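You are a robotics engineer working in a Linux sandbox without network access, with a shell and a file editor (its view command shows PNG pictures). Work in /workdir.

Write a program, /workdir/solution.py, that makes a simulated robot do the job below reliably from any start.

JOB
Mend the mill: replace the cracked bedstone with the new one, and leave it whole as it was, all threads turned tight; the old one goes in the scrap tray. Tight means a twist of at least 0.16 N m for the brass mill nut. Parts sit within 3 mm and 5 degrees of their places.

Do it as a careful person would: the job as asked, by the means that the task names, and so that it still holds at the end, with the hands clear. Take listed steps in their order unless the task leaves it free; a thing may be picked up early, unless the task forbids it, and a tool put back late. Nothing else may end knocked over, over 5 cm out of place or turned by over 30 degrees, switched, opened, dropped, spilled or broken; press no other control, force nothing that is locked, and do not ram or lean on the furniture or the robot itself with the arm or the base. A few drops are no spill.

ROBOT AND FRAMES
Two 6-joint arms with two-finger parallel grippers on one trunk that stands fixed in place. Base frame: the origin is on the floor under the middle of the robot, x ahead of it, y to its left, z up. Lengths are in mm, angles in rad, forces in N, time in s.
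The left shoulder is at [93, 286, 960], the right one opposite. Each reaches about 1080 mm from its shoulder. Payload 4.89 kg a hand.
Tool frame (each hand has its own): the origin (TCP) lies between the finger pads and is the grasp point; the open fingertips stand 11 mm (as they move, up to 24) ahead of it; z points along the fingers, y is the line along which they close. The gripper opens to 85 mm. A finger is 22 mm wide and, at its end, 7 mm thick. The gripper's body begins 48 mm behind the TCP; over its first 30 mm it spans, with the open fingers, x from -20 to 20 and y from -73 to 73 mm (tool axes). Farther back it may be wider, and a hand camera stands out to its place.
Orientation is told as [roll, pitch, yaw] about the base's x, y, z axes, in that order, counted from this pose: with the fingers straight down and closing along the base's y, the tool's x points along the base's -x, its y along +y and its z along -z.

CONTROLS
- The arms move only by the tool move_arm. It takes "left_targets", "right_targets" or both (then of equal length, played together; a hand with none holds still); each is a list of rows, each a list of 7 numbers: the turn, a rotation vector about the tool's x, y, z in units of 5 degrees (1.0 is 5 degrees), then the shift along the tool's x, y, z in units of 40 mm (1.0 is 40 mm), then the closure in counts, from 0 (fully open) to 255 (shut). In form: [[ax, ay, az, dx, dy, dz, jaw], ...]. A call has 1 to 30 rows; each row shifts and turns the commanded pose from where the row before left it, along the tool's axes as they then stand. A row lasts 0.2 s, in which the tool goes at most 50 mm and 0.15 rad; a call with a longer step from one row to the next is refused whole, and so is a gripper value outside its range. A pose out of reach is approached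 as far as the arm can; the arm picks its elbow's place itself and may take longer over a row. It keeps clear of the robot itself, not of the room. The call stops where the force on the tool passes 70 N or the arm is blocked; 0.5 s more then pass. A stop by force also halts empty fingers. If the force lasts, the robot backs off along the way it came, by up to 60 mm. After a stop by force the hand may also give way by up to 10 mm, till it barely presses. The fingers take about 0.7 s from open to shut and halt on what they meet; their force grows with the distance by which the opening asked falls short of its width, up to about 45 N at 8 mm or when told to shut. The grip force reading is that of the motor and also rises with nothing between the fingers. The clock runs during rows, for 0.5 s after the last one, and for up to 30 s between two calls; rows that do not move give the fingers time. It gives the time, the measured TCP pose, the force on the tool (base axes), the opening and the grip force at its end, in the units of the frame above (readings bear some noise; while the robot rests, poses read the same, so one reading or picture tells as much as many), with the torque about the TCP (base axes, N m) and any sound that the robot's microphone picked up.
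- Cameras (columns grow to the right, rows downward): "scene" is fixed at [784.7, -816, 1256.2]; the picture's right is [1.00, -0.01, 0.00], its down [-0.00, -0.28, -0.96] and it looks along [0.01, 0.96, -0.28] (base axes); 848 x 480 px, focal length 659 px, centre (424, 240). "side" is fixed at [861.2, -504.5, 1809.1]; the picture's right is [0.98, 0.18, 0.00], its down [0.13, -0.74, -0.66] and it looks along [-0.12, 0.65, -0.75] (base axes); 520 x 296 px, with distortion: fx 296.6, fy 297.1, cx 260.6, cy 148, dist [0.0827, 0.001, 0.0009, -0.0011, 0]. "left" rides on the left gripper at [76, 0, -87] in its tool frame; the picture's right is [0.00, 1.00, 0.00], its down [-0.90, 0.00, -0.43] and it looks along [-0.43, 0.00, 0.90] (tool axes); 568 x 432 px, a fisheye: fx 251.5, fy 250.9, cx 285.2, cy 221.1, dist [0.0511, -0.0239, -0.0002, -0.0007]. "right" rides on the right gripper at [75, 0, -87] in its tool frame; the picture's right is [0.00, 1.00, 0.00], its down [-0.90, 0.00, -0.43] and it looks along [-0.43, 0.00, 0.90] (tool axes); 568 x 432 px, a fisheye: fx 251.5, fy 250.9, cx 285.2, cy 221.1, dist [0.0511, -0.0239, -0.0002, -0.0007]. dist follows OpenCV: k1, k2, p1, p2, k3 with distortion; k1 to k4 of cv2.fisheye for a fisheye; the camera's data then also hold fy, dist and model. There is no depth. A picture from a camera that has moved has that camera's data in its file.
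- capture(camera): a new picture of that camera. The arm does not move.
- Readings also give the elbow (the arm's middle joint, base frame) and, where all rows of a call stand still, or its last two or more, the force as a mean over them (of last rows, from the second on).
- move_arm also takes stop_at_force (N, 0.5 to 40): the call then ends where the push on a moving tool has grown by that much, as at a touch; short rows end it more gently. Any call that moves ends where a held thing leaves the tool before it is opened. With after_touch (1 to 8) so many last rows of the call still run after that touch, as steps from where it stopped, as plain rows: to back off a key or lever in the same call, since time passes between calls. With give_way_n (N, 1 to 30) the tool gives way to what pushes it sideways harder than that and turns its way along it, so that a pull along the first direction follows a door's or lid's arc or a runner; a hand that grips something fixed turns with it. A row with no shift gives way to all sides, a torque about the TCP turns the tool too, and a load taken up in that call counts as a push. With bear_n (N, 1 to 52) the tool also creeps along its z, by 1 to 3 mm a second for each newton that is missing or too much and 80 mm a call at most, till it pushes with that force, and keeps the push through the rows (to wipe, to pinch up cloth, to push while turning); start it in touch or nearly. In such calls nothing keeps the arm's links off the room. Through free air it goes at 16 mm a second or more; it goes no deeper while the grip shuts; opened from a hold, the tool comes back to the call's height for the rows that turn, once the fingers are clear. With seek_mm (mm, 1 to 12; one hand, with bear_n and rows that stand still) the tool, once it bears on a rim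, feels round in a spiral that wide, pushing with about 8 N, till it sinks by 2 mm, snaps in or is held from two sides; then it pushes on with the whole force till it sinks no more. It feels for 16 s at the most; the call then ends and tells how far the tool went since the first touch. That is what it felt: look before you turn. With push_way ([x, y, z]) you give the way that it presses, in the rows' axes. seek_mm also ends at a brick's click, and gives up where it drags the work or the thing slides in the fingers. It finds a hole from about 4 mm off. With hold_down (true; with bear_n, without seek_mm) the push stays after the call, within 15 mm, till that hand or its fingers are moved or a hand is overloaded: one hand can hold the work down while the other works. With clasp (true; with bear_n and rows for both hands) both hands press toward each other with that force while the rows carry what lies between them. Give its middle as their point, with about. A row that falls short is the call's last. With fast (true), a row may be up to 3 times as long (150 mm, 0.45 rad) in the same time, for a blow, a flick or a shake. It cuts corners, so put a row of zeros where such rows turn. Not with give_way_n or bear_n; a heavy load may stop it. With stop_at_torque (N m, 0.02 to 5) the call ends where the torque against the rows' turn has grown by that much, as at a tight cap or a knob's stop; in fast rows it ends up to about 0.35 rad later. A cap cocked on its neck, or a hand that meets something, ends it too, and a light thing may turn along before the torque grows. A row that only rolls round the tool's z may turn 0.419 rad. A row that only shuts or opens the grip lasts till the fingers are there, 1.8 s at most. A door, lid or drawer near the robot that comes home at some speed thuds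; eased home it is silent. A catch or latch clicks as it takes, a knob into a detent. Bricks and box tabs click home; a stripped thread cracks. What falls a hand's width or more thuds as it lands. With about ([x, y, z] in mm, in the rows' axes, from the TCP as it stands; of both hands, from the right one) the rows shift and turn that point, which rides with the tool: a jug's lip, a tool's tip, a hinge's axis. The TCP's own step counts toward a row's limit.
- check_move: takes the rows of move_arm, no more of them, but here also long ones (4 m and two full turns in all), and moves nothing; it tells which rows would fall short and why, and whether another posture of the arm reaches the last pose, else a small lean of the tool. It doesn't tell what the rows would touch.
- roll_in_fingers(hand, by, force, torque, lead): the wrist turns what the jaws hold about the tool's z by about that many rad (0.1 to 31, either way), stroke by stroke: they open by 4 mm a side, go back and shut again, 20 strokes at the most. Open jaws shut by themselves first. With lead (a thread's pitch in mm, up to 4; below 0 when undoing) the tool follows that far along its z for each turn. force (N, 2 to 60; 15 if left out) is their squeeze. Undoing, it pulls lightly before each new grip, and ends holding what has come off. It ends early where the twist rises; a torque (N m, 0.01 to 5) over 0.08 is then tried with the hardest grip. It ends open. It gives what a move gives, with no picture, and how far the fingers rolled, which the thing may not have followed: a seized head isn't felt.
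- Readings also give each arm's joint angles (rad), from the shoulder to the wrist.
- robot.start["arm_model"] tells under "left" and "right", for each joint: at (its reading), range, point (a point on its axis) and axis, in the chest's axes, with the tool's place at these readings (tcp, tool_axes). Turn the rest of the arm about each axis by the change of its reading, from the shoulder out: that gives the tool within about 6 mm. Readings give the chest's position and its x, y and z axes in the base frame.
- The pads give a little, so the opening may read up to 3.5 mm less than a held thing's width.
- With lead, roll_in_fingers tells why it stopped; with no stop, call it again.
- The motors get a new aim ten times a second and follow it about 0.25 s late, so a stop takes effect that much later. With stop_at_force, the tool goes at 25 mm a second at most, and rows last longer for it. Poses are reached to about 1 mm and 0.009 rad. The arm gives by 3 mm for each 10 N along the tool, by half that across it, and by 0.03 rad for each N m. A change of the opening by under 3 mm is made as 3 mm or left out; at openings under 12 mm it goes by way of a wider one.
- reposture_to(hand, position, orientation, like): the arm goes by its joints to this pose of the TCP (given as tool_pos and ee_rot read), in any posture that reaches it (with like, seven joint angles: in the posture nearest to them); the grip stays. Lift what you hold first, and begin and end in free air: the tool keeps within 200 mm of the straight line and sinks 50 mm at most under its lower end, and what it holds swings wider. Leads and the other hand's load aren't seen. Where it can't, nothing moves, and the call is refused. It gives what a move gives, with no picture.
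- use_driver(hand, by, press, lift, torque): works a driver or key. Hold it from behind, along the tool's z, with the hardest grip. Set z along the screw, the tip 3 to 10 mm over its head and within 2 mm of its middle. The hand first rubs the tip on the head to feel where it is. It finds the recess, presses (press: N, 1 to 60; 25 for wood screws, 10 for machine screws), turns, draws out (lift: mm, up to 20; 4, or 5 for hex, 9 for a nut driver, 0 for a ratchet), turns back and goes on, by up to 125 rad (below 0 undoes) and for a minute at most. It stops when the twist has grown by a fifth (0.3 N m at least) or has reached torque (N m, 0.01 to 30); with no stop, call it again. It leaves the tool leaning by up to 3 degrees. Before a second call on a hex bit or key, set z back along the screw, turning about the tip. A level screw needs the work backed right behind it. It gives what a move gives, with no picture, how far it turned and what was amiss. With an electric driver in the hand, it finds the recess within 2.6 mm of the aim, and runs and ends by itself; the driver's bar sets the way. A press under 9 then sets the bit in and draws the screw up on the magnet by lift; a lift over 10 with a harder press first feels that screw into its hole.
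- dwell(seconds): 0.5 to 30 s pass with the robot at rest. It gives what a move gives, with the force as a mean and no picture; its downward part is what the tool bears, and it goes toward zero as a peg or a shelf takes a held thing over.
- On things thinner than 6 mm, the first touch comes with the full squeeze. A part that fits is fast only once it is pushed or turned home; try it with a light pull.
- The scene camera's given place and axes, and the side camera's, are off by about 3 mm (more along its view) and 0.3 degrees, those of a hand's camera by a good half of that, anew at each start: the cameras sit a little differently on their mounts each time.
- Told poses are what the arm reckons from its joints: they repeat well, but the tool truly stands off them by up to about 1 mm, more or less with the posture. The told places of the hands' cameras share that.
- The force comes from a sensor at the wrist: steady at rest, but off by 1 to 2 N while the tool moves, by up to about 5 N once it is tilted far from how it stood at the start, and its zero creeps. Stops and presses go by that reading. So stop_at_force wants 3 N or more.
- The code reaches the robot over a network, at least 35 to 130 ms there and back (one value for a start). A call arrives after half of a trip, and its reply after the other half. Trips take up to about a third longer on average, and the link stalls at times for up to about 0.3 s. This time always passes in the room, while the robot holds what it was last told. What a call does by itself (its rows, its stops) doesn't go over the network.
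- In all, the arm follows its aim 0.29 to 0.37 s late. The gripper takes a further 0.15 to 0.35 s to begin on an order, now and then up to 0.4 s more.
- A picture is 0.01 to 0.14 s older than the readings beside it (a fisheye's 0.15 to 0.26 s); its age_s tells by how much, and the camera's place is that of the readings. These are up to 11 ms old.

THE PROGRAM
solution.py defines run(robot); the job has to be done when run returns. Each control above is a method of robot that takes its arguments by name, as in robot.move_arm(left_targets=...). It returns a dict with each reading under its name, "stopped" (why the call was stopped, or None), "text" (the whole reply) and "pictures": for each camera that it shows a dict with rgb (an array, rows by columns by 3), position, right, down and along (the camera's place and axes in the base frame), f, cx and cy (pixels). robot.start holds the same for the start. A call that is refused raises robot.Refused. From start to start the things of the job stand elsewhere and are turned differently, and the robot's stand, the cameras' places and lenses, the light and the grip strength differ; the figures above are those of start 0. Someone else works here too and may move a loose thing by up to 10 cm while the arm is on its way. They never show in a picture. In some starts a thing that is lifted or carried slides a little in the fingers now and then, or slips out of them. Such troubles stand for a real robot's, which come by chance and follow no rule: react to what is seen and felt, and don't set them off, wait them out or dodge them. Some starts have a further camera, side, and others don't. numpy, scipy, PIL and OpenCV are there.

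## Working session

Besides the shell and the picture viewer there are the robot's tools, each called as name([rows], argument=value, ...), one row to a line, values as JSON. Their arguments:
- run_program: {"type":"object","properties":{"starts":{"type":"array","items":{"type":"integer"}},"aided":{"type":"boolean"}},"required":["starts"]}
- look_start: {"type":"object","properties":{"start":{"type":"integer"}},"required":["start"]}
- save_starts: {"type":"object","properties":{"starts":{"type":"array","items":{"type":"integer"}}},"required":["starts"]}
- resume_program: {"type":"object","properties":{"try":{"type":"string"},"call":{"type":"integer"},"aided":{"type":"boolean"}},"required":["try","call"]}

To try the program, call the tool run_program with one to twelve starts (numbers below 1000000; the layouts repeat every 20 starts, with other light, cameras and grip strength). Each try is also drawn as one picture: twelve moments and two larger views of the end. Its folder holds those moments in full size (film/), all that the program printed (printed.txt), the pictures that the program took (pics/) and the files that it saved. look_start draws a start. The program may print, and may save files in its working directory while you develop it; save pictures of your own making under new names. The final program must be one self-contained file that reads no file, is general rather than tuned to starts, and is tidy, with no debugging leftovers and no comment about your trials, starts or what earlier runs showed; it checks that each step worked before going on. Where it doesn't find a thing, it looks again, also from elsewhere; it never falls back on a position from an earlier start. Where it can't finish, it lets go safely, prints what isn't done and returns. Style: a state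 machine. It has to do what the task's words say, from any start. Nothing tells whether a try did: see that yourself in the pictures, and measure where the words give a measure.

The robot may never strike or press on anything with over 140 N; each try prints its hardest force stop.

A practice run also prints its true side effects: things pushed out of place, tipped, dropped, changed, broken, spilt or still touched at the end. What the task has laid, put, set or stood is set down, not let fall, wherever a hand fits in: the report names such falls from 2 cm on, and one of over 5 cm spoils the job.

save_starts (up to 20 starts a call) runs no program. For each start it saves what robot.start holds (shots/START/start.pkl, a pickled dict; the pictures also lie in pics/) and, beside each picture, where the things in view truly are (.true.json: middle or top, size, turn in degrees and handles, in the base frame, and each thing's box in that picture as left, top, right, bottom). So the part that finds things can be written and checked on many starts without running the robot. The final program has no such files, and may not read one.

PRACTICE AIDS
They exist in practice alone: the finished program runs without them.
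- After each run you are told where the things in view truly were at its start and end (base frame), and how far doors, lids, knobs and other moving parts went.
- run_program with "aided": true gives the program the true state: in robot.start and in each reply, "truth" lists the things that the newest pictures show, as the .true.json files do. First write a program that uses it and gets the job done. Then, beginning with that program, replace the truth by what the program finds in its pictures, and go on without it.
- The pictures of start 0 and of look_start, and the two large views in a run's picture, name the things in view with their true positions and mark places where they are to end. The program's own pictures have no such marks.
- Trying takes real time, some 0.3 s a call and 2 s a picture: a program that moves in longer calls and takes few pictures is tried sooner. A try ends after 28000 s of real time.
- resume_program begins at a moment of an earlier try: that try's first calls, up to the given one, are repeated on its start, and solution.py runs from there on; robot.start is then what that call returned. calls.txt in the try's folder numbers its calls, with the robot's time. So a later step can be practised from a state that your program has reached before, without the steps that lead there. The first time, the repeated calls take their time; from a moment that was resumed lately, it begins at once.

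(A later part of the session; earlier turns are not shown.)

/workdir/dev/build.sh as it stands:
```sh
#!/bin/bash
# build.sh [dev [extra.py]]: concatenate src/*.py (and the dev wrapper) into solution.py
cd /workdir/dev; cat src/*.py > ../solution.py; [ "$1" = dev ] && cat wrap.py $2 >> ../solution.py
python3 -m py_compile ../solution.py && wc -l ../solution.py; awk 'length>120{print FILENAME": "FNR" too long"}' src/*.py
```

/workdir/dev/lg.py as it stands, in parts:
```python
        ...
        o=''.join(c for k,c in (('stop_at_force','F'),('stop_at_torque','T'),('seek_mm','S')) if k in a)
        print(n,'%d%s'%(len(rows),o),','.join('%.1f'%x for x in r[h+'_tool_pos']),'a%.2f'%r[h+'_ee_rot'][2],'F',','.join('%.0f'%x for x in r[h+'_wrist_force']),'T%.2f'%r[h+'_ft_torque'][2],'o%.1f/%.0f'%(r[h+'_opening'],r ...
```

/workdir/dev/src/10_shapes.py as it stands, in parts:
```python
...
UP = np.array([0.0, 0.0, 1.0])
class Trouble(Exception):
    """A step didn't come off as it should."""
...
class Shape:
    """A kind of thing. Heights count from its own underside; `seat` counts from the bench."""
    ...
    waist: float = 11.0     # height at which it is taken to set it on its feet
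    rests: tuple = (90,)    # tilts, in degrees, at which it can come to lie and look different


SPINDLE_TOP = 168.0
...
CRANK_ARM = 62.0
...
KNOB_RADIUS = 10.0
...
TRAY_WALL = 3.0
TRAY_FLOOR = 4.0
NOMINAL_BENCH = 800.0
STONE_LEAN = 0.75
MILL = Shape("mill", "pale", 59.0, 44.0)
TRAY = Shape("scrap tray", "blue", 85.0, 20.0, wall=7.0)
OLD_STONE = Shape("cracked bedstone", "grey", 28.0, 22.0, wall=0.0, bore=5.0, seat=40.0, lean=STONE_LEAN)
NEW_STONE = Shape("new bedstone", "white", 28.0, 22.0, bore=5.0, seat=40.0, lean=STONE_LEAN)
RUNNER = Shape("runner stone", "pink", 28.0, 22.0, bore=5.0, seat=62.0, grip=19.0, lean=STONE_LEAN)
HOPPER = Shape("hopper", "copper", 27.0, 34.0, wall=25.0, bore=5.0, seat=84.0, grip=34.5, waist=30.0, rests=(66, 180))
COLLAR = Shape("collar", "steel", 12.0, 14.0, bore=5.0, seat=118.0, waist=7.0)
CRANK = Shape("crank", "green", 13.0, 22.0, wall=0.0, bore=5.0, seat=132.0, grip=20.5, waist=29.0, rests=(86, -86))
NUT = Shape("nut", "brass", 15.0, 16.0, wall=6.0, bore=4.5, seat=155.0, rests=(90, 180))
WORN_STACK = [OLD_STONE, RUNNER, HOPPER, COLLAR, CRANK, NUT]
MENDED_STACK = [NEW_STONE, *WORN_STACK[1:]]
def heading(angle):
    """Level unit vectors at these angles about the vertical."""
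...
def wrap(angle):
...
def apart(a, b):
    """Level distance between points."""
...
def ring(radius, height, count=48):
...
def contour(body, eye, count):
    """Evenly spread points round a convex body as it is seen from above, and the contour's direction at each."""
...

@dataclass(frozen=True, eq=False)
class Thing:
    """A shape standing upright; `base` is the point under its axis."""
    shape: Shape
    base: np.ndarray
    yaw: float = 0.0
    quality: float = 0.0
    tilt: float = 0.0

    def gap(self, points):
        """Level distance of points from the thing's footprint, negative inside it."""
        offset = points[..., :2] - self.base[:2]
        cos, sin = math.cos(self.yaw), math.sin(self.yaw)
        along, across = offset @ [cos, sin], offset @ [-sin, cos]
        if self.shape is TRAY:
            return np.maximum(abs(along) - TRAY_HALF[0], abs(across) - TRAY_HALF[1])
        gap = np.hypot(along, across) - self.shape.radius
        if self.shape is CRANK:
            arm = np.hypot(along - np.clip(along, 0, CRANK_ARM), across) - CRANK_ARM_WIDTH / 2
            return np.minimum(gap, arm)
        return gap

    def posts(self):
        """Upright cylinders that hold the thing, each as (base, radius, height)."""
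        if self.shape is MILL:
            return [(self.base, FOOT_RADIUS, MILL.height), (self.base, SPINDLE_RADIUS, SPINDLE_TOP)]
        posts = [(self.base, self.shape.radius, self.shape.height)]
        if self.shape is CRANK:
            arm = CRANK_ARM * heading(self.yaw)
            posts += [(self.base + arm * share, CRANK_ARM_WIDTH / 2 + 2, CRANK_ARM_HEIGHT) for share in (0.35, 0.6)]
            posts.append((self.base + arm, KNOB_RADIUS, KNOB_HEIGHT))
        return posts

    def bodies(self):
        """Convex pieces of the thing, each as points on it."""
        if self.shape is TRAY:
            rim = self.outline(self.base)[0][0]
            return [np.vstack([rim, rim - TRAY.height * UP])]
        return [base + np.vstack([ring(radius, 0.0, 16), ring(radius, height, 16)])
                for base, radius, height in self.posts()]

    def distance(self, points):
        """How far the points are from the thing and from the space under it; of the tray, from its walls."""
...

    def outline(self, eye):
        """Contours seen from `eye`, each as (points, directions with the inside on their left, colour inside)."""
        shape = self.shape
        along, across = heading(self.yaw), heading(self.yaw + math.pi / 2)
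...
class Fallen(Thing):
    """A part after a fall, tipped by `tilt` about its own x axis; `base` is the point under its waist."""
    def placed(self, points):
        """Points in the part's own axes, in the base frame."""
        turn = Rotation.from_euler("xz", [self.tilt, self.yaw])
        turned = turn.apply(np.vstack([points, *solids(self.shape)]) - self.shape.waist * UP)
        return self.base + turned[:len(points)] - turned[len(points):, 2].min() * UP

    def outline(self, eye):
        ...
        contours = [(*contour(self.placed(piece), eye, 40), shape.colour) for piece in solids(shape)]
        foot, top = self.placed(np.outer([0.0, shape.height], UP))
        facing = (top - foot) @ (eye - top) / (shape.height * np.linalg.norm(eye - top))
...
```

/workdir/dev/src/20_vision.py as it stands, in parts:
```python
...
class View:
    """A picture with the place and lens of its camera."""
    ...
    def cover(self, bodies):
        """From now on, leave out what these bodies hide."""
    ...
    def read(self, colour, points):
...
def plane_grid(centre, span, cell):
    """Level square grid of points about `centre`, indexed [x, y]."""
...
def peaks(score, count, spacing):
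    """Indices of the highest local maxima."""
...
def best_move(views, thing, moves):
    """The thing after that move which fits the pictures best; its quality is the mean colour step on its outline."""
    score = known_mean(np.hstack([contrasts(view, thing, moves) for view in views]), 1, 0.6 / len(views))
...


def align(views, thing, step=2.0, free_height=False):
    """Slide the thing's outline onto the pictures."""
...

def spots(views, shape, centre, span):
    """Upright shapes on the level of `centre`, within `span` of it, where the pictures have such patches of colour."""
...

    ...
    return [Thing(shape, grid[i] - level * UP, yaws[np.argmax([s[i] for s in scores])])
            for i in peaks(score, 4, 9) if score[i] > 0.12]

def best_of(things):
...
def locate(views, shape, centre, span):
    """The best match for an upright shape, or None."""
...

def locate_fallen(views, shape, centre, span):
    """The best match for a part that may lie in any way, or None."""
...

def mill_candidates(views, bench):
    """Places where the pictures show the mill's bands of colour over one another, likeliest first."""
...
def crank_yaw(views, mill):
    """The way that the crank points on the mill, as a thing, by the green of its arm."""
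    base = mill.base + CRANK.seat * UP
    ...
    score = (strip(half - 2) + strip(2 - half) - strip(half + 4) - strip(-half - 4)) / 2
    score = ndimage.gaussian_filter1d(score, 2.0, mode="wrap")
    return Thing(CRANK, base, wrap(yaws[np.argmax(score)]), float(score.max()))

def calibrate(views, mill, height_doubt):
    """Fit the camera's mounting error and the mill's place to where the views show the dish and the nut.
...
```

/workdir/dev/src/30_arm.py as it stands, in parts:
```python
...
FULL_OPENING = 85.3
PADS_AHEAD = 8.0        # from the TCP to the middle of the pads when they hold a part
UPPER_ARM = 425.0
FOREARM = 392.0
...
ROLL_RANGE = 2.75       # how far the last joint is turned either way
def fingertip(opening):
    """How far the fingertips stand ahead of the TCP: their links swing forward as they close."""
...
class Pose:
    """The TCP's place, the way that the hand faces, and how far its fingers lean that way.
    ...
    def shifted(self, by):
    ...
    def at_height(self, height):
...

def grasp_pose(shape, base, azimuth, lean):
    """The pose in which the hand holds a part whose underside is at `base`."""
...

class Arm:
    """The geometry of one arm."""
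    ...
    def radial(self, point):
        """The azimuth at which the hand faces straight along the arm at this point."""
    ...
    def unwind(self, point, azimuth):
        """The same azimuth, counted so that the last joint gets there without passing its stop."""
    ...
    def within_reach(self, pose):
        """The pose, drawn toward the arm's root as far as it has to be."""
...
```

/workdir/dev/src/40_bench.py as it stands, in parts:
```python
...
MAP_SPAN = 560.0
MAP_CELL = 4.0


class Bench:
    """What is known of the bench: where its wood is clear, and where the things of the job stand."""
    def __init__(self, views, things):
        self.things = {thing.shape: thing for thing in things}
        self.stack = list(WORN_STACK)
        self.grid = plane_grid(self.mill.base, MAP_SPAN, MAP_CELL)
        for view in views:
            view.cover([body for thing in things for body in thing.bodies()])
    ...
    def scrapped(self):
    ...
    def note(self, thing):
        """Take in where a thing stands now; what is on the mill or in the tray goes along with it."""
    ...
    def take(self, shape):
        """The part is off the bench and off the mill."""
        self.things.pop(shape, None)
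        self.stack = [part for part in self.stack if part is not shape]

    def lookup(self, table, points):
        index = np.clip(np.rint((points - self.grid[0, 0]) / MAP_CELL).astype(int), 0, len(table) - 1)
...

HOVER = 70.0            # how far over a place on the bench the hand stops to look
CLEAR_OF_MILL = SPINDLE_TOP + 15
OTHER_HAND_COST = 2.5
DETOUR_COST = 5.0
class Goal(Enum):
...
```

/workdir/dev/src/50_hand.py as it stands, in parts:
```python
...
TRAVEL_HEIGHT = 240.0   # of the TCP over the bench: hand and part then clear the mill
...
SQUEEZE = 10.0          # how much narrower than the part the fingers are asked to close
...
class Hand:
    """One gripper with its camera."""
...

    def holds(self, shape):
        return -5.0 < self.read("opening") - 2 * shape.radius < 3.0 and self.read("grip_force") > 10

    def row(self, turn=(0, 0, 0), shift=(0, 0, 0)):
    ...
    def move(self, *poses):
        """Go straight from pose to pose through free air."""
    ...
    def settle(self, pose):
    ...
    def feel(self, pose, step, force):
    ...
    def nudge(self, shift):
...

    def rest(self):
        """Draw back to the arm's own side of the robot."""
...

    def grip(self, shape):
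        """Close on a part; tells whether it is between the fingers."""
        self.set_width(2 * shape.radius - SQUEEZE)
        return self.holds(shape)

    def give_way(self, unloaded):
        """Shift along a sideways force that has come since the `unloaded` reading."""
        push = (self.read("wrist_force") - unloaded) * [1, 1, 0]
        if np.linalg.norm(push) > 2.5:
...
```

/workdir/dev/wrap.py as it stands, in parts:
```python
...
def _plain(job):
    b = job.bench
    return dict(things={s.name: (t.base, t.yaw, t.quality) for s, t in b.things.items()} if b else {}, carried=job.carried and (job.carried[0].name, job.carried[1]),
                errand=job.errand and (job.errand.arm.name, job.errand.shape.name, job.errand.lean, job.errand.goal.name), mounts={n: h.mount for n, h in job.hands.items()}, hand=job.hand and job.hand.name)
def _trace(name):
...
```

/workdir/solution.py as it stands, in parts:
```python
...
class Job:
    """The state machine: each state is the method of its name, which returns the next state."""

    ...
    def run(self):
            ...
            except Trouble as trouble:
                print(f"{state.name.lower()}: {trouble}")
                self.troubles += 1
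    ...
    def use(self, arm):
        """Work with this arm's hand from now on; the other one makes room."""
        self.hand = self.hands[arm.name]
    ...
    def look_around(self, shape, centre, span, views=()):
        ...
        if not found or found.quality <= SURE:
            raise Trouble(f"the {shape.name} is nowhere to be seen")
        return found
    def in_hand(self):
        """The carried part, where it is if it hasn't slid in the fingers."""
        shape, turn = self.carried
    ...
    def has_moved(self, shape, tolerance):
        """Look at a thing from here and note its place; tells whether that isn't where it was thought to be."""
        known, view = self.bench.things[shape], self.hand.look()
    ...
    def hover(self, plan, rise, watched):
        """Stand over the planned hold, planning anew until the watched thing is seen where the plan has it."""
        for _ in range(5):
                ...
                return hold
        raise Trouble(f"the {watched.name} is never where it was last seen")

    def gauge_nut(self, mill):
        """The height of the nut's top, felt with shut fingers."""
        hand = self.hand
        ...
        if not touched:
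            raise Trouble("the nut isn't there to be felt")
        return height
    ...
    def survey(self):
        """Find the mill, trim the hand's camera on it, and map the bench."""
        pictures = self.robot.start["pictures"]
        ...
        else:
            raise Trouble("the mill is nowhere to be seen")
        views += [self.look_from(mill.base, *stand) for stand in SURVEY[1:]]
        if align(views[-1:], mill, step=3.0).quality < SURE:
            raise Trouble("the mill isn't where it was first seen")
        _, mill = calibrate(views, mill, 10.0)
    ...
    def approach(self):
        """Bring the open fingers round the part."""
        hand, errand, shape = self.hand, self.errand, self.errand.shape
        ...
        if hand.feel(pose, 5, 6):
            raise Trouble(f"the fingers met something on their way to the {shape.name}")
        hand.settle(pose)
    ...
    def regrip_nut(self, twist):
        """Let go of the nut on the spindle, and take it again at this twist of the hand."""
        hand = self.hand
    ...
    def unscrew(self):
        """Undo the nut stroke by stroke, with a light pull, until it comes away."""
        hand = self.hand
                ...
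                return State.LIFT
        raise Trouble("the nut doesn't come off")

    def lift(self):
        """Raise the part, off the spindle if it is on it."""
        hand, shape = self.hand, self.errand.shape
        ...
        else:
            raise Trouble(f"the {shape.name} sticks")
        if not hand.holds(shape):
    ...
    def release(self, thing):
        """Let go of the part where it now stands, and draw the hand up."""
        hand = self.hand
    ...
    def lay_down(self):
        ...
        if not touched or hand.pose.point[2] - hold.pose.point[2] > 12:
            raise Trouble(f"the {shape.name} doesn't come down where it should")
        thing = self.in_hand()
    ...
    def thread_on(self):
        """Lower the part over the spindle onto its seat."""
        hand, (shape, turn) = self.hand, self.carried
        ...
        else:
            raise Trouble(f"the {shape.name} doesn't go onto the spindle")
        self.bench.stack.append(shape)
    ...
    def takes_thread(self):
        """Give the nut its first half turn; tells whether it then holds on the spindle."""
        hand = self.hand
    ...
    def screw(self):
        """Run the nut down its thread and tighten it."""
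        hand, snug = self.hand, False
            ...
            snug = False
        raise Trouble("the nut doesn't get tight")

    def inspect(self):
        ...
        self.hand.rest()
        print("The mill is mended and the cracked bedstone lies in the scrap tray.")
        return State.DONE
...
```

View /workdir/v/m.png

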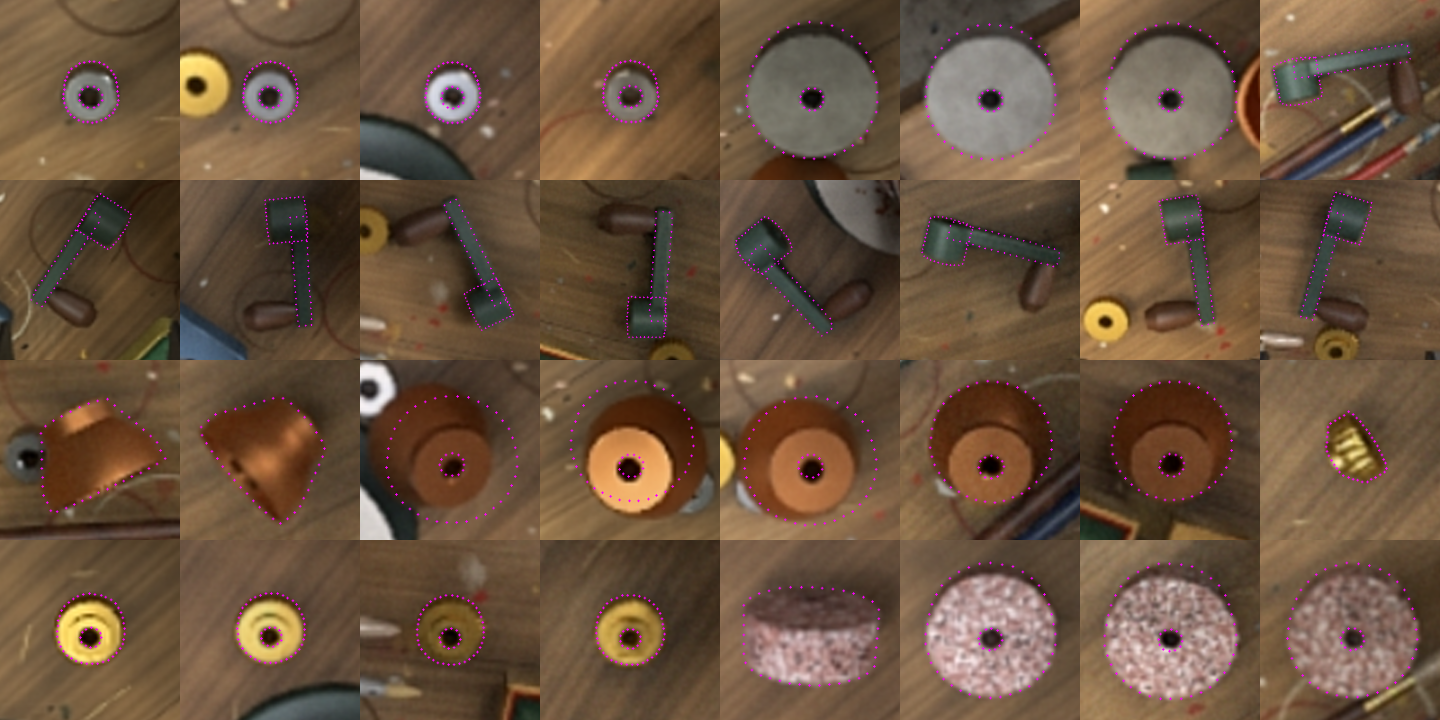

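```bash
cd /workdir/dev && python3 - <<'EOF'
s=open('src/10_shapes.py').read()
s=s.replace('''rests: tuple = (90,)    # tilts, in degrees, at which it can come to lie and look different''','''rests: tuple = (18, 90)  # tilts, in degrees, at which it can come to lie and then looks different''')
s=s.replace('''HOPPER = Shape("hopper", "copper", 27.0, 34.0, wall=25.0, bore=5.0, seat=84.0, grip=34.5, waist=30.0, rests=(66, 180))
COLLAR = Shape("collar", "steel", 12.0, 14.0, bore=5.0, seat=118.0, waist=7.0)
''','''HOPPER = Shape("hopper", "copper", 27.0, 34.0, wall=25.0, bore=5.0, seat=84.0, grip=34.5, waist=30.0,
               rests=(20, 66, 160, 180))
COLLAR = Shape("collar", "steel", 12.0, 14.0, bore=5.0, seat=118.0, waist=7.0, rests=(90,))
''')
s=s.replace('''    def outline(self, eye):
        shape = self.shape
        contours = [(*contour(self.placed''','''    def on_axis(self, height):
        return self.placed(height * UP)[0]

    def outline(self, eye):
        shape = self.shape
        contours = [(*contour(self.placed''')
s=s.replace('''        turn = Rotation.from_euler("xz", [self.tilt, self.yaw])
        turned =''','''        points, turn = np.atleast_2d(points), Rotation.from_euler("xz", [self.tilt, self.yaw])
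        turned =''')
s=s.replace("foot, top = self.placed(np.outer([0.0, shape.height], UP))","foot, top = self.on_axis(0.0), self.on_axis(shape.height)")
open('src/10_shapes.py','w').write(s)

s=open('src/20_vision.py').read()
a=s.index('def locate_fallen'); b=s.index('def mill_candidates')
s=s[:a]+'''def how_it_lies(views, spot):
    """The best match near this spot for a part that may lie in any way; a near tie counts as upright."""
    shape, taps = spot.shape, np.arange(-15.0, 16.0, 2.5)
    shifts = np.array(list(itertools.product(taps, taps, [0], [0])))
    found = []
    for tilt in np.radians([0, *shape.rests]):
        yaws = np.arange(20) * math.tau / 20 if tilt % math.pi else [0.0]
        tries = []
        for yaw in spot.yaw + np.linspace(-0.3, 0.3, 5) if shape is CRANK else yaws:
            part = Fallen(shape, spot.base, yaw, tilt=tilt)
            centring = (spot.base - part.on_axis(shape.height / 2)) * [1, 1, 0]
            tries.append(best_move(views, replace(part, base=spot.base + centring), shifts))
        found.append(align(views, best_of(tries), step=1.0))
    best, upright = best_of(found), found[0]
    return best if best.quality > upright.quality + 0.03 else Thing(shape, upright.base, upright.yaw, upright.quality)


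'''+s[b:]
s=s.replace('def spots(views, shape, centre, span):','def spots(views, shape, centre, span, count=4):').replace('for i in peaks(score, 4, 9) if score[i] > 0.12]','for i in peaks(score, count, 9) if score[i] > 0.12]')
open('src/20_vision.py','w').write(s)

s=open('src/30_arm.py').read()
a=s.index('def grasp_pose'); b=s.index('class Arm')
s=s[:a]+'''@dataclass(frozen=True, eq=False)
class Grasp:
    """How the hand holds a part: the point of the part's axis that is `height` over its base is at `point`, in the
    tool frame. Where only some of the hand's azimuths suit, `turns` are the part's yaws past them."""
    shape: Shape
    lean: float
    width: float
    height: float
    point: np.ndarray
    turns: np.ndarray = None

    @property
    def wide(self):
        return self.width + 16

    def pose(self, base, azimuth):
        held = Pose(base + self.height * UP, azimuth, self.lean)
        return held.shifted(-held.axes @ self.point)


def usual_grasp(shape, lean=None):
    """The grasp on an upright part; the crank's arm has to run between the fingers."""
    return Grasp(shape, shape.lean if lean is None else lean, 2 * shape.radius, shape.grip,
                 np.array([0.0, 0.0, PADS_AHEAD]), np.array([0.0, math.pi]) if shape is CRANK else None)


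def tipping_grasps(part, side, angle):
    """The grasps in which a fallen part is taken up from one side, and set down tipped back by `angle`.

    The hand leans one way and then the other; both times the pads' lowest corner stays off the bench.
    The crank is taken by its knob."""
    shape, lean = part.shape, -side * angle / 2
    width, aside = (2 * KNOB_RADIUS, CRANK_ARM) if shape is CRANK else (2 * shape.radius, 0.0)
    before, after = (Fallen(shape, np.zeros(3), tilt=tilt).on_axis(shape.waist)[2]
                     for tilt in (part.tilt, part.tilt - angle))
    drop_before, drop_after, sin = min(before - 2, 12), min(after + 1, 15), math.sin(lean)
    off_middle = (drop_after - drop_before) * sin
    from_tip = (drop_before - PAD_HALF_WIDTH * abs(sin) + off_middle * sin) / math.cos(lean)
    point = np.array([off_middle, -side * aside, fingertip(width) - from_tip])
    turns = np.array([side * math.pi / 2]) if part.tilt % math.pi else None
    return Grasp(shape, lean, width, before, point, turns), Grasp(shape, -lean, width, after, point, turns)


'''+s[b:]
s=s.replace('''UPPER_ARM = 425.0''','''PAD_HALF_WIDTH = 11.0
UPPER_ARM = 425.0''')
open('src/30_arm.py','w').write(s)

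s=open('src/40_bench.py').read()
s=s.replace('''        self.stack = list(WORN_STACK)
''','''        self.stack = list(WORN_STACK)
        self.amiss = set()      # parts that are at their goal, but have to be put there again
''')
s=s.replace('''        self.things.pop(shape, None)
''','''        self.things.pop(shape, None)
        self.amiss.discard(shape)
''')
s=s.replace('''    def lookup(self''','''    def block(self, thing):
        """Put nothing down any more where this thing would stand."""
        self.clear_radius = np.clip(thing.gap(self.grid), 0, self.clear_radius)

    def lookup(self''')
a=s.index('@dataclass(frozen=True, eq=False)\nclass Hold')
s=s[:a]+'''@dataclass(frozen=True, eq=False)
class Hold:
    """A grasp on a part that stands at `base`; `strain` tells how awkward it is."""
    arm: Arm
    grasp: Grasp
    base: np.ndarray
    azimuth: float
    strain: float

    @property
    def pose(self):
        return self.grasp.pose(self.base, self.azimuth)


@dataclass(frozen=True, eq=False)
class Errand:
    """One part carried by one hand; `onward` is the arm and the grasp that will take it on from the bench."""
    arm: Arm
    take: Grasp
    put: Grasp
    goal: Goal
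    cost: float
    onward: tuple = None

    @property
    def shape(self):
        return self.take.shape


def shortfall(value, wanted, scale):
    return (np.maximum(wanted - value, 0) / scale) ** 2


def cheapest(errands):
    return min(errands, key=lambda errand: errand.cost)


class Planner:
    """Chooses hands, grips and places that are within reach and keep clear of the other things."""

    def __init__(self, bench, main, other):
        self.bench, self.main = bench, main
        self.arms = {main: 0.0, other: OTHER_HAND_COST}

    def strain(self, arm, grasp, base, azimuth):
        """How awkward it is to hold a part that stands at `base`; infinite where it can't be done."""
        bench, pose, lean = self.bench, grasp.pose(base, azimuth), abs(grasp.lean)
        centres, radii = arm.balls(pose, grasp.wide)
        on_mill = bool(np.all(apart(base, bench.mill.base) < 1))
        others = [thing for shape, thing in bench.things.items()
                  if shape is not grasp.shape and not (on_mill and shape in (MILL, *bench.stack))]
        room = np.min([thing.distance(centres) - radii for thing in others], (0, -1))
        over = np.maximum(centres[..., 2] - bench.lookup(bench.clutter_top, centres), 0)
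        clutter_room = np.min(np.hypot(bench.lookup(bench.clutter_gap, centres), over) - radii, -1)
        raised = pose.shifted((CLEAR_OF_MILL - grasp.shape.seat if on_mill else HOVER) * UP)
        slack = np.minimum(arm.slack(pose), arm.slack(raised))
        twist = abs(wrap(azimuth - arm.radial(base)))
        cost = ((twist * (0.7 + 1.5 * lean)) ** 2 + shortfall(slack, 40, 18)
                + shortfall(room, 26, 9) + shortfall(clutter_room, 20, 11))
        return np.where((slack > 6) & (room > 3) & (twist < ROLL_RANGE - 2 * lean), cost, np.inf)

    def best_hold(self, arm, grasp, bases, azimuths=None, extra=0.0):
        """The least awkward of these places and azimuths."""
        bases = np.reshape(bases, (-1, 1, 3))
        if azimuths is None:
            azimuths = arm.radial(bases) + np.linspace(-1.6, 1.6, 33)
        azimuths = arm.unwind(bases, azimuths + np.zeros((len(bases), 1)))
        cost = self.strain(arm, grasp, bases, azimuths) + extra
        row, column = np.unravel_index(np.argmin(cost), cost.shape)
        return Hold(arm, grasp, bases[row, 0], float(azimuths[row, column]), float(cost[row, column]))

    def pick(self, arm, grasp):
        """How to take a part from where it is."""
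        thing = self.bench.things[grasp.shape]
        return self.best_hold(arm, grasp, thing.base, None if grasp.turns is None else thing.yaw - grasp.turns)

    def scrap(self, arm, grasp):
        """Where in the tray, and how, to lay the cracked stone."""
        tray = self.bench.things[TRAY]
        bases = plane_grid(tray.base + TRAY_FLOOR * UP, 32, 4.0).reshape(-1, 3)
        bases = bases[tray.gap(bases) < -OLD_STONE.radius - TRAY_WALL - 5]
        return self.best_hold(arm, grasp, bases, extra=(apart(bases, tray.base)[:, None] / 16) ** 2)

    def park(self, arm, grasp, onward=None, turn=None):
        """Where on clear wood, and how, to put a part whose yaw is `turn` past the hand's azimuth."""
        bench, shape = self.bench, grasp.shape
        bases = bench.grid[::3, ::3][bench.clear_radius[::3, ::3] > shape.radius + 18]
        bases = bases[apart(bases, bench.mill.base) < 400][:, None]
        if not len(bases):
            raise Trouble("there is no clear place on the bench")
        twists = np.linspace(-1.2, 1.2, 9)
        azimuths = arm.radial(bases) + twists
        if turn is None:
            turn = 0.0 if grasp.turns is None else grasp.turns[0]
        others = [thing for thing in bench.things.values() if thing.shape is not shape]
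        reserved = self.reserved(shape)
        spare, gaps = [], []
        for offset, radius, height in Thing(shape, np.zeros(3)).posts():
            points = bases + offset[0] * heading(azimuths + turn)
            spare.append(bench.lookup(bench.clear_radius, points) - radius)
            gaps += [thing.gap(points) - radius for thing in others]
            gaps += [np.hypot(apart(points, centre), max(centre[2] - bench.level - height, 0)) - size - radius + 15
                     for centre, size in reserved]
        spare, gap = np.min(spare, 0), np.min(gaps, 0)
        cost = shortfall(spare, 50, 20) + shortfall(gap, 55, 20) + (apart(bases, bench.mill.base) / 250) ** 2
        if onward:
            cost += self.strain(*onward, bases, onward[0].radial(bases) + twists)
        return self.best_hold(arm, grasp, bases, azimuths, np.where((spare > 14) & (gap > 22), cost, np.inf))

    def reserved(self, shape):
        """Balls of room that the leaning hand will need for the stones, other than this one."""
        bench, holds = self.bench, []
        if shape is not OLD_STONE and not bench.scrapped():
            holds.append(min((self.scrap(arm, usual_grasp(OLD_STONE)) for arm in self.arms),
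                             key=lambda hold: hold.strain + self.arms[hold.arm]))
        holds += [self.pick(self.main, usual_grasp(stone)) for stone in (NEW_STONE, RUNNER)
                  if stone is not shape and stone in bench.things and stone not in bench.stack]
        if not shape.lean and RUNNER in bench.stack and OLD_STONE in bench.stack:
            holds.append(self.park(self.main, usual_grasp(RUNNER)))
        balls = []
        for hold in holds:
            if math.isfinite(hold.strain):
                balls += [*zip(*hold.arm.balls(hold.pose, hold.grasp.wide)), (hold.base, hold.grasp.shape.radius)]
        return [(centre, size) for centre, size in balls if centre[2] - size < bench.level + 80]

    def errand(self, shape, goal):
        """The easiest way to get an upright part to its goal, or to a place from where that is easier."""
        usual = usual_grasp(shape)
        free = shape not in self.bench.stack and shape is not CRANK
        grasps = [usual] + [usual_grasp(shape, lean) for lean in (0.0, 0.35, STONE_LEAN) if free and lean != shape.lean]
        picks = {(arm, grasp): self.pick(arm, grasp).strain + cost
                 for arm, cost in self.arms.items() for grasp in grasps}
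        if goal is Goal.TRAY:
            best = cheapest(Errand(arm, grasp, grasp, goal, cost + self.scrap(arm, grasp).strain)
                            for (arm, grasp), cost in picks.items())
            heir = min(self.arms, key=lambda arm: self.scrap(arm, usual).strain)
            rest = DETOUR_COST + self.scrap(heir, usual).strain
        else:
            heir, rest = self.main, DETOUR_COST
            best = Errand(heir, usual, usual, goal, picks[heir, usual])
        if best.cost < rest or goal is Goal.BENCH:
            return best
        onward = heir, usual
        detours = [Errand(arm, grasp, grasp, Goal.BENCH, cost + self.park(arm, grasp, onward).strain + rest, onward)
                   for (arm, grasp), cost in picks.items() if math.isfinite(cost)]
        return cheapest([best, *detours])

    def righting(self, part):
        """The easiest way to tip a fallen part back by up to a quarter turn, or to a place where that can be done."""
        errands = []
        for (arm, cost), side in itertools.product(self.arms.items(), (1, -1)):
            take, put = tipping_grasps(part, side, np.clip(part.tilt, -math.pi / 2, math.pi / 2))
            level, _ = tipping_grasps(part, side, 0.0)
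            cost += self.park(arm, put).strain
            detour = DETOUR_COST + self.pick(arm, level).strain + self.park(arm, level, (arm, take)).strain
            errands += [Errand(arm, take, put, Goal.BENCH, cost + self.pick(arm, take).strain),
                        Errand(arm, level, level, Goal.BENCH, cost + detour, (arm, take))]
        return cheapest(errands)

    def next_errand(self):
        """What to carry next, or None once the mill is built up again."""
        bench, stack = self.bench, self.bench.stack
        for thing in bench.things.values():
            if thing.tilt:
                return self.righting(thing)
        if NEW_STONE not in stack:
            fetch = self.errand(NEW_STONE, Goal.MILL)
            if fetch.goal is Goal.BENCH:
                return fetch
        if OLD_STONE in stack[:-1] or bench.amiss.intersection(stack[:-1]):
            return self.errand(stack[-1], Goal.BENCH)
        if OLD_STONE in bench.amiss or not bench.scrapped():
            scrap = self.errand(OLD_STONE, Goal.TRAY)
            if math.isfinite(scrap.cost) or not bench.scrapped():
                return scrap
        if bench.amiss.intersection(stack):
            return self.errand(stack[-1], Goal.MILL)
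        return self.errand(MENDED_STACK[len(stack)], Goal.MILL) if stack != MENDED_STACK else None
'''
open('src/40_bench.py','w').write(s)

s=open('src/50_hand.py').read()
s=s.replace('''    def holds(self, shape):
        return -5.0 < self.read("opening") - 2 * shape.radius < 3.0 and self.read("grip_force") > 10
''','''    def holds(self, grasp):
        return -5.0 < self.read("opening") - grasp.width < 3.0 and self.read("grip_force") > 10
''')
s=s.replace('''    def grip(self, shape):
        """Close on a part; tells whether it is between the fingers."""
        self.set_width(2 * shape.radius - SQUEEZE)
        return self.holds(shape)
''','''    def grip(self, grasp):
        """Close on a part."""
        self.set_width(grasp.width - SQUEEZE)
        if not self.holds(grasp):
            raise Trouble(f"the {grasp.shape.name} isn't between the fingers")
''')
open('src/50_hand.py','w').write(s)
EOF
cat > src/60_job.py <<'EOF'
# ---------------------------------------------------------------- the job

# Stands of the hand for a look, as (turn from the radial azimuth, TCP ahead, TCP to the left, TCP height, lean).
SURVEY = [(1.05, 20, 110, 300, 0.0), (0.0, -6, 0, 210, STONE_LEAN), (0.0, 50, 0, 300, 0.0),
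          (-1.05, 20, -110, 300, 0.0), (-2.7, 0, 0, 215, 0.0)]
WIDE_LOOKS = [(turn, 60, 0, 300, 0.0) for turn in (1.05, -1.05)]
CLOSE_LOOKS = [(turn, -60, 0, TRAVEL_HEIGHT - 5, 0.0) for turn in (2.1, 0.0, -2.1)]
SURE = 0.38             # least quality of a match that is believed
FAINT = 0.27            # the same for a fallen part, which may lie askew
MOVED_SPAN = 130.0
SNUG_TORQUE = 0.08
TIGHT_TORQUE = 0.25
MOST_STROKES = 12
MOST_TROUBLES = 15
MOST_ERRANDS = 60
MOST_REFITS = 2


class State(Enum):
    SURVEY = auto()
    CHOOSE = auto()
    APPROACH = auto()
    GRIP = auto()
    UNSCREW = auto()
    LIFT = auto()
    LAY_DOWN = auto()
    THREAD_ON = auto()
    SCREW = auto()
    SEARCH = auto()
    INSPECT = auto()
    RECOVER = auto()
    GIVE_UP = auto()
    DONE = auto()


class Job:
    """The state machine: each state is the method of its name, which returns the next state."""

    def __init__(self, robot):
        self.robot = robot
        self.hands = {name: Hand(robot, name) for name in ("left", "right")}
        self.hand = self.bench = self.planner = self.errand = self.crank_yaw = None
        self.turn = None        # while a part is in the hand: its yaw past the hand's azimuth
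        self.troubles = self.errands = self.refits = 0

    def run(self):
        state = State.SURVEY
        while state is not State.DONE:
            try:
                state = getattr(self, state.name.lower())()
            except Trouble as trouble:
                print(f"{state.name.lower()}: {trouble}")
                self.troubles += 1
                state = State.RECOVER if self.troubles < MOST_TROUBLES else State.GIVE_UP

    # ------------------------------------------------------------ looking

    def use(self, arm):
        """Work with this arm's hand from now on; the other one makes room."""
        self.hand = self.hands[arm.name]
        for hand in self.hands.values():
            if hand is not self.hand:
                hand.rest()

    def look_from(self, centre, turn, ahead, left, height, lean):
        arm = self.hand.arm
        azimuth = float(arm.radial(centre)) + turn
        place = centre + ahead * heading(azimuth) + left * heading(azimuth + math.pi / 2) + height * UP
        self.hand.travel(arm.within_reach(Pose(place, azimuth, lean)))
        return self.hand.look()

    def look_around(self, shape, centre, span, views=()):
        """Find an upright thing in these views, or else from new ones over `centre` and round it."""
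        found = locate(views, shape, centre, span) if views else None
        for offset, stand in itertools.product([np.zeros(3), *ring(min(span / 2, 220), 0.0, 4)], WIDE_LOOKS):
            if found and found.quality > SURE:
                break
            found = locate([self.look_from(centre + offset, *stand)], shape, centre, span)
        if not found or found.quality <= SURE:
            raise Trouble(f"the {shape.name} is nowhere to be seen")
        return found

    def spot_part(self, shape, centre, stands, span):
        """Look about `centre` for a loose part that may lie in any way; None where it isn't seen."""
        bench, views = self.bench, [self.look_from(centre, *stand) for stand in stands]
        for view in views:
            view.cover([body for thing in bench.things.values() if thing.shape not in (shape, TRAY)
                        for body in thing.bodies()])
        found = [how_it_lies(views, replace(spot, base=bench.ground(spot.base)))
                 for spot in spots(views, shape, centre, span, 6)]
        best = best_of(replace(part, quality=part.quality - 0.15 * bench.cluttered(part.base)) for part in found)
        return best if best and best.quality > FAINT else None

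    def find_part(self, shape, centre):
        """Find a loose part at `centre` or round it, and make sure from close by how it lies; or None."""
        centre = np.r_[centre[:2], self.bench.level]
        part = self.spot_part(shape, centre, CLOSE_LOOKS, 200)
        if part and part.quality > SURE and apart(part.base, centre) < 60:
            return part
        offsets = [np.zeros(3), *ring(220, 0.0, 6)]
        farther = (self.spot_part(shape, centre + offset, WIDE_LOOKS, 250) for offset in offsets)
        best = None
        for guess in filter(None, itertools.chain([part], farther)):
            best = best_of(filter(None, [best, self.spot_part(shape, guess.base, CLOSE_LOOKS, 30)]))
            if best and best.quality > SURE:
                break
        return best

    def in_hand(self):
        """The carried part, where it is if it hasn't slid in the fingers."""
        grasp, pose = self.errand.put, self.hand.pose
        return Thing(grasp.shape, pose.point + pose.axes @ grasp.point - grasp.height * UP, pose.azimuth + self.turn)

    def has_moved(self, shape, tolerance):
        """Look at a thing from here and note its place; tells whether that isn't where it was thought to be."""
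        known, stand, view = self.bench.things[shape], self.hand.pose, self.hand.look()
        if self.turn is not None:
            view.cover(self.in_hand().bodies())
        found = align([view], known)
        if found.quality < SURE + 0.1 and not known.tilt:
            found = best_of(filter(None, [found, locate([view], shape, known.base, MOVED_SPAN)]))
        if found.quality < SURE:
            loose = shape not in (MILL, TRAY)
            found = self.find_part(shape, known.base) if loose else self.look_around(shape, known.base, 2 * MOVED_SPAN)
            if not found or found.tilt != known.tilt:
                raise Trouble(f"the {shape.name} doesn't lie as it did")
            self.hand.travel(stand)
        turned = (shape in (TRAY, CRANK) or known.tilt % math.pi) and abs(wrap(found.yaw - known.yaw)) > 0.2
        moved = apart(found.base, known.base) > tolerance or turned
        if moved or shape is not MILL:
            self.bench.note(found)
        return moved

    def hover(self, plan, rise, watched):
        """Stand over the planned hold, planning anew until the watched thing is seen where the plan has it."""
        for _ in range(5):
            hold = plan()
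            if not math.isfinite(hold.strain):
                raise Trouble(f"there is no room to hold the {hold.grasp.shape.name}")
            self.hand.travel(hold.pose.shifted(rise * UP))
            if not watched or not self.has_moved(watched, 5.0):
                return hold
        raise Trouble(f"the {watched.name} is never where it was last seen")

    # ------------------------------------------------------------ handling

    def gauge_nut(self, mill):
        """The height of the nut's top, felt with shut fingers."""
        hand = self.hand
        top = replace(hand.pose, point=mill.base + (NUT.seat + NUT.height + fingertip(0)) * UP, lean=0.0)
        hand.width = 0.0
        hand.move(top.shifted(25 * UP))
        hand.set_width(0.0)
        hand.feel(top.shifted(7 * UP), 5, 4)
        touched = hand.feel(top.shifted(-8 * UP), 1.5, 4)
        height = hand.pose.point[2] - fingertip(0) + 0.7
        hand.move(top.shifted(25 * UP))
        hand.width = FULL_OPENING
        if not touched:
            raise Trouble("the nut isn't there to be felt")
        return height

    def check_held(self):
        if not self.hand.holds(self.errand.take):
            raise Trouble(f"the {self.errand.shape.name} slipped from the fingers")

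    def release(self, thing):
        """Let go of the part where it now stands, and draw the hand up."""
        hand = self.hand
        hand.set_width(self.errand.put.wide)
        self.turn = None
        self.bench.note(thing)
        on_mill = thing.shape in self.bench.stack
        hand.move(hand.pose.shifted((CLEAR_OF_MILL + 15 - thing.shape.seat if on_mill else HOVER) * UP))

    def regrip_nut(self, twist):
        """Let go of the nut on the spindle, and take it again at this twist of the hand."""
        hand, grasp = self.hand, self.errand.take
        hand.set_width(grasp.wide - 6)
        hand.roll_to(twist, height=grasp.pose(self.bench.seat(NUT), 0.0).point[2] + 1)
        unloaded = hand.read("wrist_force")
        hand.grip(grasp)
        hand.give_way(unloaded)

    def takes_thread(self):
        """Give the nut its first half turn; tells whether it then holds on the spindle."""
        hand = self.hand
        hand.roll_to(-ROLL_RANGE, pace=0.19, stop_at_torque=SNUG_TORQUE)
        if hand.tug():
            return True
        hand.roll_to(1.0, height=hand.pose.point[2])
        return False

    def undone(self):
        """What is still to be done, in words."""
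        bench = self.bench
        if not bench:
            return ["the mill and its parts weren't all found"]
        faults = [f"the {part.name} isn't on the mill" for part in MENDED_STACK if part not in bench.stack]
        faults += [f"the {part.name} doesn't sit right" for part in bench.stack if part in bench.amiss]
        return faults + ["the cracked bedstone isn't in the scrap tray"] * (not bench.scrapped())

    # ------------------------------------------------------------ the states

    def survey(self):
        """Find the mill, trim the hand's camera on it, and map the bench."""
        pictures = self.robot.start["pictures"]
        views = [View(pictures["scene"]), *(Hand(self.robot, name).view(pictures[name]) for name in self.hands)]
        for guess in mill_candidates(views, NOMINAL_BENCH):
            main, other = sorted((hand.arm for hand in self.hands.values()), key=lambda arm: apart(arm.root, guess))
            self.use(main)
            views = [self.look_from(guess, *SURVEY[0])]
            mill = locate(views, MILL, guess, 2 * MOVED_SPAN)
            if mill and mill.quality > SURE:
                break
        else:
            raise Trouble("the mill is nowhere to be seen")
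        views += [self.look_from(mill.base, *stand) for stand in SURVEY[1:]]
        if align(views[-1:], mill, step=3.0).quality < SURE:
            raise Trouble("the mill isn't where it was first seen")
        _, mill = calibrate(views, mill, 10.0)
        level = self.gauge_nut(mill) - NUT.seat - NUT.height
        self.hand.mount, mill = calibrate(views, Thing(MILL, np.r_[mill.base[:2], level]), 0.3)
        for hand in self.hands.values():
            hand.level = level
        self.crank_yaw = crank_yaw(views, mill)
        things = [mill, *(Thing(shape, mill.base + shape.seat * UP, self.crank_yaw) for shape in WORN_STACK)]
        del views[1]
        things += [self.look_around(shape, mill.base, span, views) for shape, span in ((NEW_STONE, 480), (TRAY, 600))]
        self.bench = Bench(views, things)
        self.planner = Planner(self.bench, main, other)
        return State.CHOOSE

    def choose(self):
        """Decide which part is carried next, by which hand, and where to."""
        self.errand = self.planner.next_errand()
        self.errands += 1
        if not self.errand:
            return State.INSPECT
        if self.errands > MOST_ERRANDS:
            return State.GIVE_UP
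        self.use(self.errand.arm)
        return State.APPROACH

    def approach(self):
        """Bring the open fingers round the part."""
        hand, grasp, shape = self.hand, self.errand.take, self.errand.shape
        on_mill = shape in self.bench.stack
        hand.width = grasp.wide
        rise = CLEAR_OF_MILL + 15 - shape.seat if on_mill else HOVER
        hold = self.hover(lambda: self.planner.pick(hand.arm, grasp), rise, MILL if on_mill else shape)
        thing, azimuth = self.bench.things[shape], hold.azimuth
        if grasp.turns is not None:
            azimuth += min(wrap(thing.yaw - grasp.turns - azimuth), key=abs)
        pose = grasp.pose(thing.base, azimuth)
        hand.settle(pose.shifted(rise * UP))
        if hand.feel(pose, 5, 6):
            if hand.pose.point[2] > pose.point[2] + 4:
                raise Trouble(f"the fingers met something on their way to the {shape.name}")
            pose = pose.at_height(hand.pose.point[2] + 2)
        hand.settle(pose)
        return State.UNSCREW if on_mill and shape is NUT else State.GRIP

    def grip(self):
        self.hand.grip(self.errand.take)
        return State.LIFT

    def unscrew(self):
        """Undo the nut stroke by stroke, with a light pull, until it comes away."""
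        hand = self.hand
        for _ in range(MOST_STROKES):
            self.regrip_nut(-ROLL_RANGE)
            hand.nudge(1.0 * UP)
            hand.roll_to(ROLL_RANGE)
            if not hand.tug():
                return State.LIFT
        raise Trouble("the nut doesn't come off")

    def lift(self):
        """Raise the part, off the spindle if it is on it."""
        hand, shape = self.hand, self.errand.shape
        thing = self.bench.things[shape]
        rise = CLEAR_OF_MILL - shape.seat if shape in self.bench.stack else HOVER
        height, unloaded = hand.pose.point[2] + rise, hand.read("wrist_force")
        self.turn = thing.yaw - hand.pose.azimuth
        self.bench.take(shape)
        for _ in range(4):
            caught = hand.feel(hand.pose.at_height(height), 5, 8)
            self.check_held()
            if not caught:
                return State.THREAD_ON if self.errand.goal is Goal.MILL else State.LAY_DOWN
            hand.give_way(unloaded)
        hand.feel(hand.pose.at_height(height - rise), 2.5, 4)
        hand.set_width(self.errand.take.wide)
        raise Trouble(f"the {shape.name} sticks")

    def lay_down(self):
        """Set the part down in the tray or on clear wood."""
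        hand, errand, shape = self.hand, self.errand, self.errand.shape
        if errand.goal is Goal.TRAY:
            self.hover(lambda: self.planner.scrap(hand.arm, errand.put), HOVER, TRAY)
            hold = self.hover(lambda: self.planner.scrap(hand.arm, errand.put), HOVER, None)
        else:
            hold = self.hover(lambda: self.planner.park(hand.arm, errand.put, errand.onward, self.turn), HOVER, None)
        touched = hand.feel(hold.pose.shifted(10 * UP), 5, 4) or hand.feel(hold.pose.shifted(-12 * UP), 2, 4)
        self.check_held()
        thing = replace(self.in_hand(), base=np.r_[self.in_hand().base[:2], hold.base[2]])
        if not touched or hand.pose.point[2] - hold.pose.point[2] > 12:
            self.bench.block(thing)
            raise Trouble(f"the {shape.name} doesn't come down where it should")
        self.release(thing)
        return State.SEARCH if errand.tipping else State.CHOOSE

    def thread_on(self):
        """Lower the part over the spindle onto its seat."""
        hand, shape = self.hand, self.errand.shape

        def plan():
            seat = self.bench.seat(shape)
            azimuth = {CRANK: self.crank_yaw - self.turn, NUT: hand.arm.radial(seat) + 1.0}.get(shape)
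            return self.planner.best_hold(hand.arm, self.errand.put, seat, azimuth)

        seated = self.hover(plan, CLEAR_OF_MILL - shape.seat, MILL).pose
        tip = SPINDLE_TOP - shape.seat
        hand.feel(seated.shifted((tip + 7) * UP), 5, 4)
        for _ in range(4):
            touched = hand.feel(hand.pose.at_height(seated.point[2] - 10), 2.5, 4)
            self.check_held()
            down = touched and hand.pose.point[2] - seated.point[2] < (tip - 3.5 if shape is NUT else 8.0)
            if not down:
                hand.seek(6)
            if self.takes_thread() if shape is NUT else down:
                break
        else:
            raise Trouble(f"the {shape.name} doesn't go onto the spindle")
        self.check_held()
        self.bench.stack.append(shape)
        thing = Thing(shape, self.bench.seat(shape), hand.pose.azimuth + self.turn)
        if shape is not NUT:
            self.release(thing)
            return State.CHOOSE
        self.turn = None
        self.bench.note(thing)
        self.bench.amiss.add(NUT)
        return State.SCREW

    def screw(self):
        """Run the nut down its thread and tighten it."""
        hand = self.hand
        for _ in range(MOST_STROKES):
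            self.regrip_nut(ROLL_RANGE)
            if not hand.roll_to(-ROLL_RANGE, pace=0.19, stop_at_torque=SNUG_TORQUE):
                continue
            self.regrip_nut(0.0)
            idle = hand.read("ft_torque")[2]
            for twist in np.arange(1, 25) * -0.05:
                hand.roll_to(twist)
                if hand.read("ft_torque")[2] - idle > TIGHT_TORQUE:
                    self.bench.amiss.discard(NUT)
                    self.release(self.bench.things[NUT])
                    return State.CHOOSE
        raise Trouble("the nut doesn't get tight")

    def search(self):
        """Find out where and how the errand's part lies now."""
        shape = self.errand.shape
        self.hand.width = FULL_OPENING
        part = self.find_part(shape, self.bench.things[shape].base)
        if not part:
            print(f"The {shape.name} is nowhere to be seen.")
            self.bench.take(shape)
            return State.GIVE_UP
        self.bench.note(part)
        return State.CHOOSE

    def inspect(self):
        """Check the stone in the tray, the crank's way and the nut's height, and draw the hands clear."""
        bench = self.bench
        self.use(self.planner.main)
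        self.hand.width = FULL_OPENING
        stone = bench.things[OLD_STONE]
        bench.note(self.look_around(OLD_STONE, stone.base, MOVED_SPAN))
        views = [self.look_from(bench.mill.base, *stand) for stand in (SURVEY[0], SURVEY[3], SURVEY[4])]
        if self.has_moved(MILL, 5.0):
            return State.CHOOSE
        if abs(wrap(crank_yaw(views, bench.mill) - self.crank_yaw)) > math.radians(4):
            bench.amiss.add(CRANK)
        if abs(self.gauge_nut(bench.mill) - bench.level - NUT.seat - NUT.height) > 2.0:
            bench.amiss.add(NUT)
        if self.undone():
            self.refits += 1
            return State.CHOOSE if self.refits <= MOST_REFITS else State.GIVE_UP
        self.hand.rest()
        print("The mill is mended and the cracked bedstone lies in the scrap tray.")
        return State.DONE

    def recover(self):
        """Get the hand clear after a trouble, and go on from what is then the case."""
        hand, bench, errand = self.hand, self.bench, self.errand
        if not errand:
            if hand:
                hand.rise()
            return State.CHOOSE if bench else State.SURVEY
        shape = errand.shape
        if self.turn is not None:
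            if hand.holds(errand.take):
                hand.rise()
                self.errand = replace(errand, goal=Goal.BENCH)
                return State.LAY_DOWN
            self.bench.let_fall(self.in_hand())
            self.turn = None
        hand.set_width(errand.take.wide)
        hand.rise()
        return State.CHOOSE if shape in bench.stack else State.SEARCH

    def give_up(self):
        """Set down what the hand still holds, draw it clear, and tell what isn't done."""
        hand = self.hand
        try:
            if self.turn is not None and hand.holds(self.errand.take):
                hand.rise()
                hand.travel(self.planner.park(hand.arm, self.errand.put, turn=self.turn).pose.shifted(HOVER * UP))
                hand.feel(hand.pose.at_height(hand.level), 3, 4)
            if self.errand:
                hand.set_width(max(hand.width, self.errand.take.wide))
            if hand:
                hand.rise()
                hand.rest()
        except Trouble as trouble:
            print(f"give_up: {trouble}")
        print(f"Not done: {'; '.join(self.undone()) or 'the last check of the mill'}.")
        return State.DONE


def run(robot):
    Job(robot).run()
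EOF
python3 - <<'EOF'
import os; os.chdir('/workdir/dev')
s=open('src/20_vision.py').read()
s=s.replace('''    """The way that the crank points on the mill, as a thing, by the green of its arm."""''','''    """The way that the crank points on the mill, by the green of its arm."""''')
s=s.replace('''    score = ndimage.gaussian_filter1d(score, 2.0, mode="wrap")
    return Thing(CRANK, base, wrap(yaws[np.argmax(score)]), float(score.max()))''','''    return wrap(yaws[np.argmax(ndimage.gaussian_filter1d(score, 2.0, mode="wrap"))])''')
open('src/20_vision.py','w').write(s)
s=open('src/50_hand.py').read()
s=s.replace('''    def rest(self):''','''    def rise(self):
        """Go carefully straight up, to a height that clears the mill."""
        if self.pose.point[2] < self.level + TRAVEL_HEIGHT - 5:
            self.feel(self.arm.within_reach(self.pose.at_height(self.level + TRAVEL_HEIGHT)), 5, 10)

    def rest(self):''')
open('src/50_hand.py','w').write(s)
s=open('src/40_bench.py').read()
s=s.replace('''    def block(self''','''    def let_fall(self, thing):
        """The part left the fingers here: it is down the spindle, or else somewhere near."""
        if apart(thing.base, self.mill.base) < 8 and thing.base[2] < self.level + CLEAR_OF_MILL + 5:
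            self.stack.append(thing.shape)
            self.note(replace(thing, base=self.seat(thing.shape)))
        else:
            self.note(replace(thing, base=self.ground(thing.base)))
        self.amiss.add(thing.shape)

    def ground(self, point):
        """The point of the bench, or of the tray's floor, under this one."""
        return np.r_[point[:2], self.level + TRAY_FLOOR * (self.things[TRAY].gap(point) < 0)]

    def cluttered(self, point):
        """Whether there was no bare wood at this point when the job began."""
        return self.lookup(self.clear_radius, point) == 0

    def block(self''')
s=s.replace('''MAP_CELL = 4.0
''','''MAP_CELL = 4.0
CLEAR_OF_MILL = SPINDLE_TOP + 15
''').replace('''HOVER = 70.0            # how far over a place on the bench the hand stops to look
CLEAR_OF_MILL = SPINDLE_TOP + 15
''','''HOVER = 70.0            # how far over a place on the bench the hand stops to look
''')
s=s.replace('''    onward: tuple = None

''','''    onward: tuple = None
    tipping: bool = False   # the part is a fallen one

''')
s=s.replace('''cost + self.pick(arm, take).strain),
                        Errand(arm, level, level, Goal.BENCH, cost + detour, (arm, take))]''','''cost + self.pick(arm, take).strain, tipping=True),
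                        Errand(arm, level, level, Goal.BENCH, cost + detour, (arm, take), tipping=True)]''')
open('src/40_bench.py','w').write(s)
s=open('wrap.py').read()
s=s.replace("(t.base, t.yaw, t.quality)","(t.base, t.yaw, t.quality, t.tilt)").replace("carried=job.carried and (job.carried[0].name, job.carried[1])","carried=job.turn").replace("job.errand.lean,","job.errand.take.lean,")
open('wrap.py','w').write(s)
EOF
./build.sh dev
```

```text
1531 ../solution.py
```

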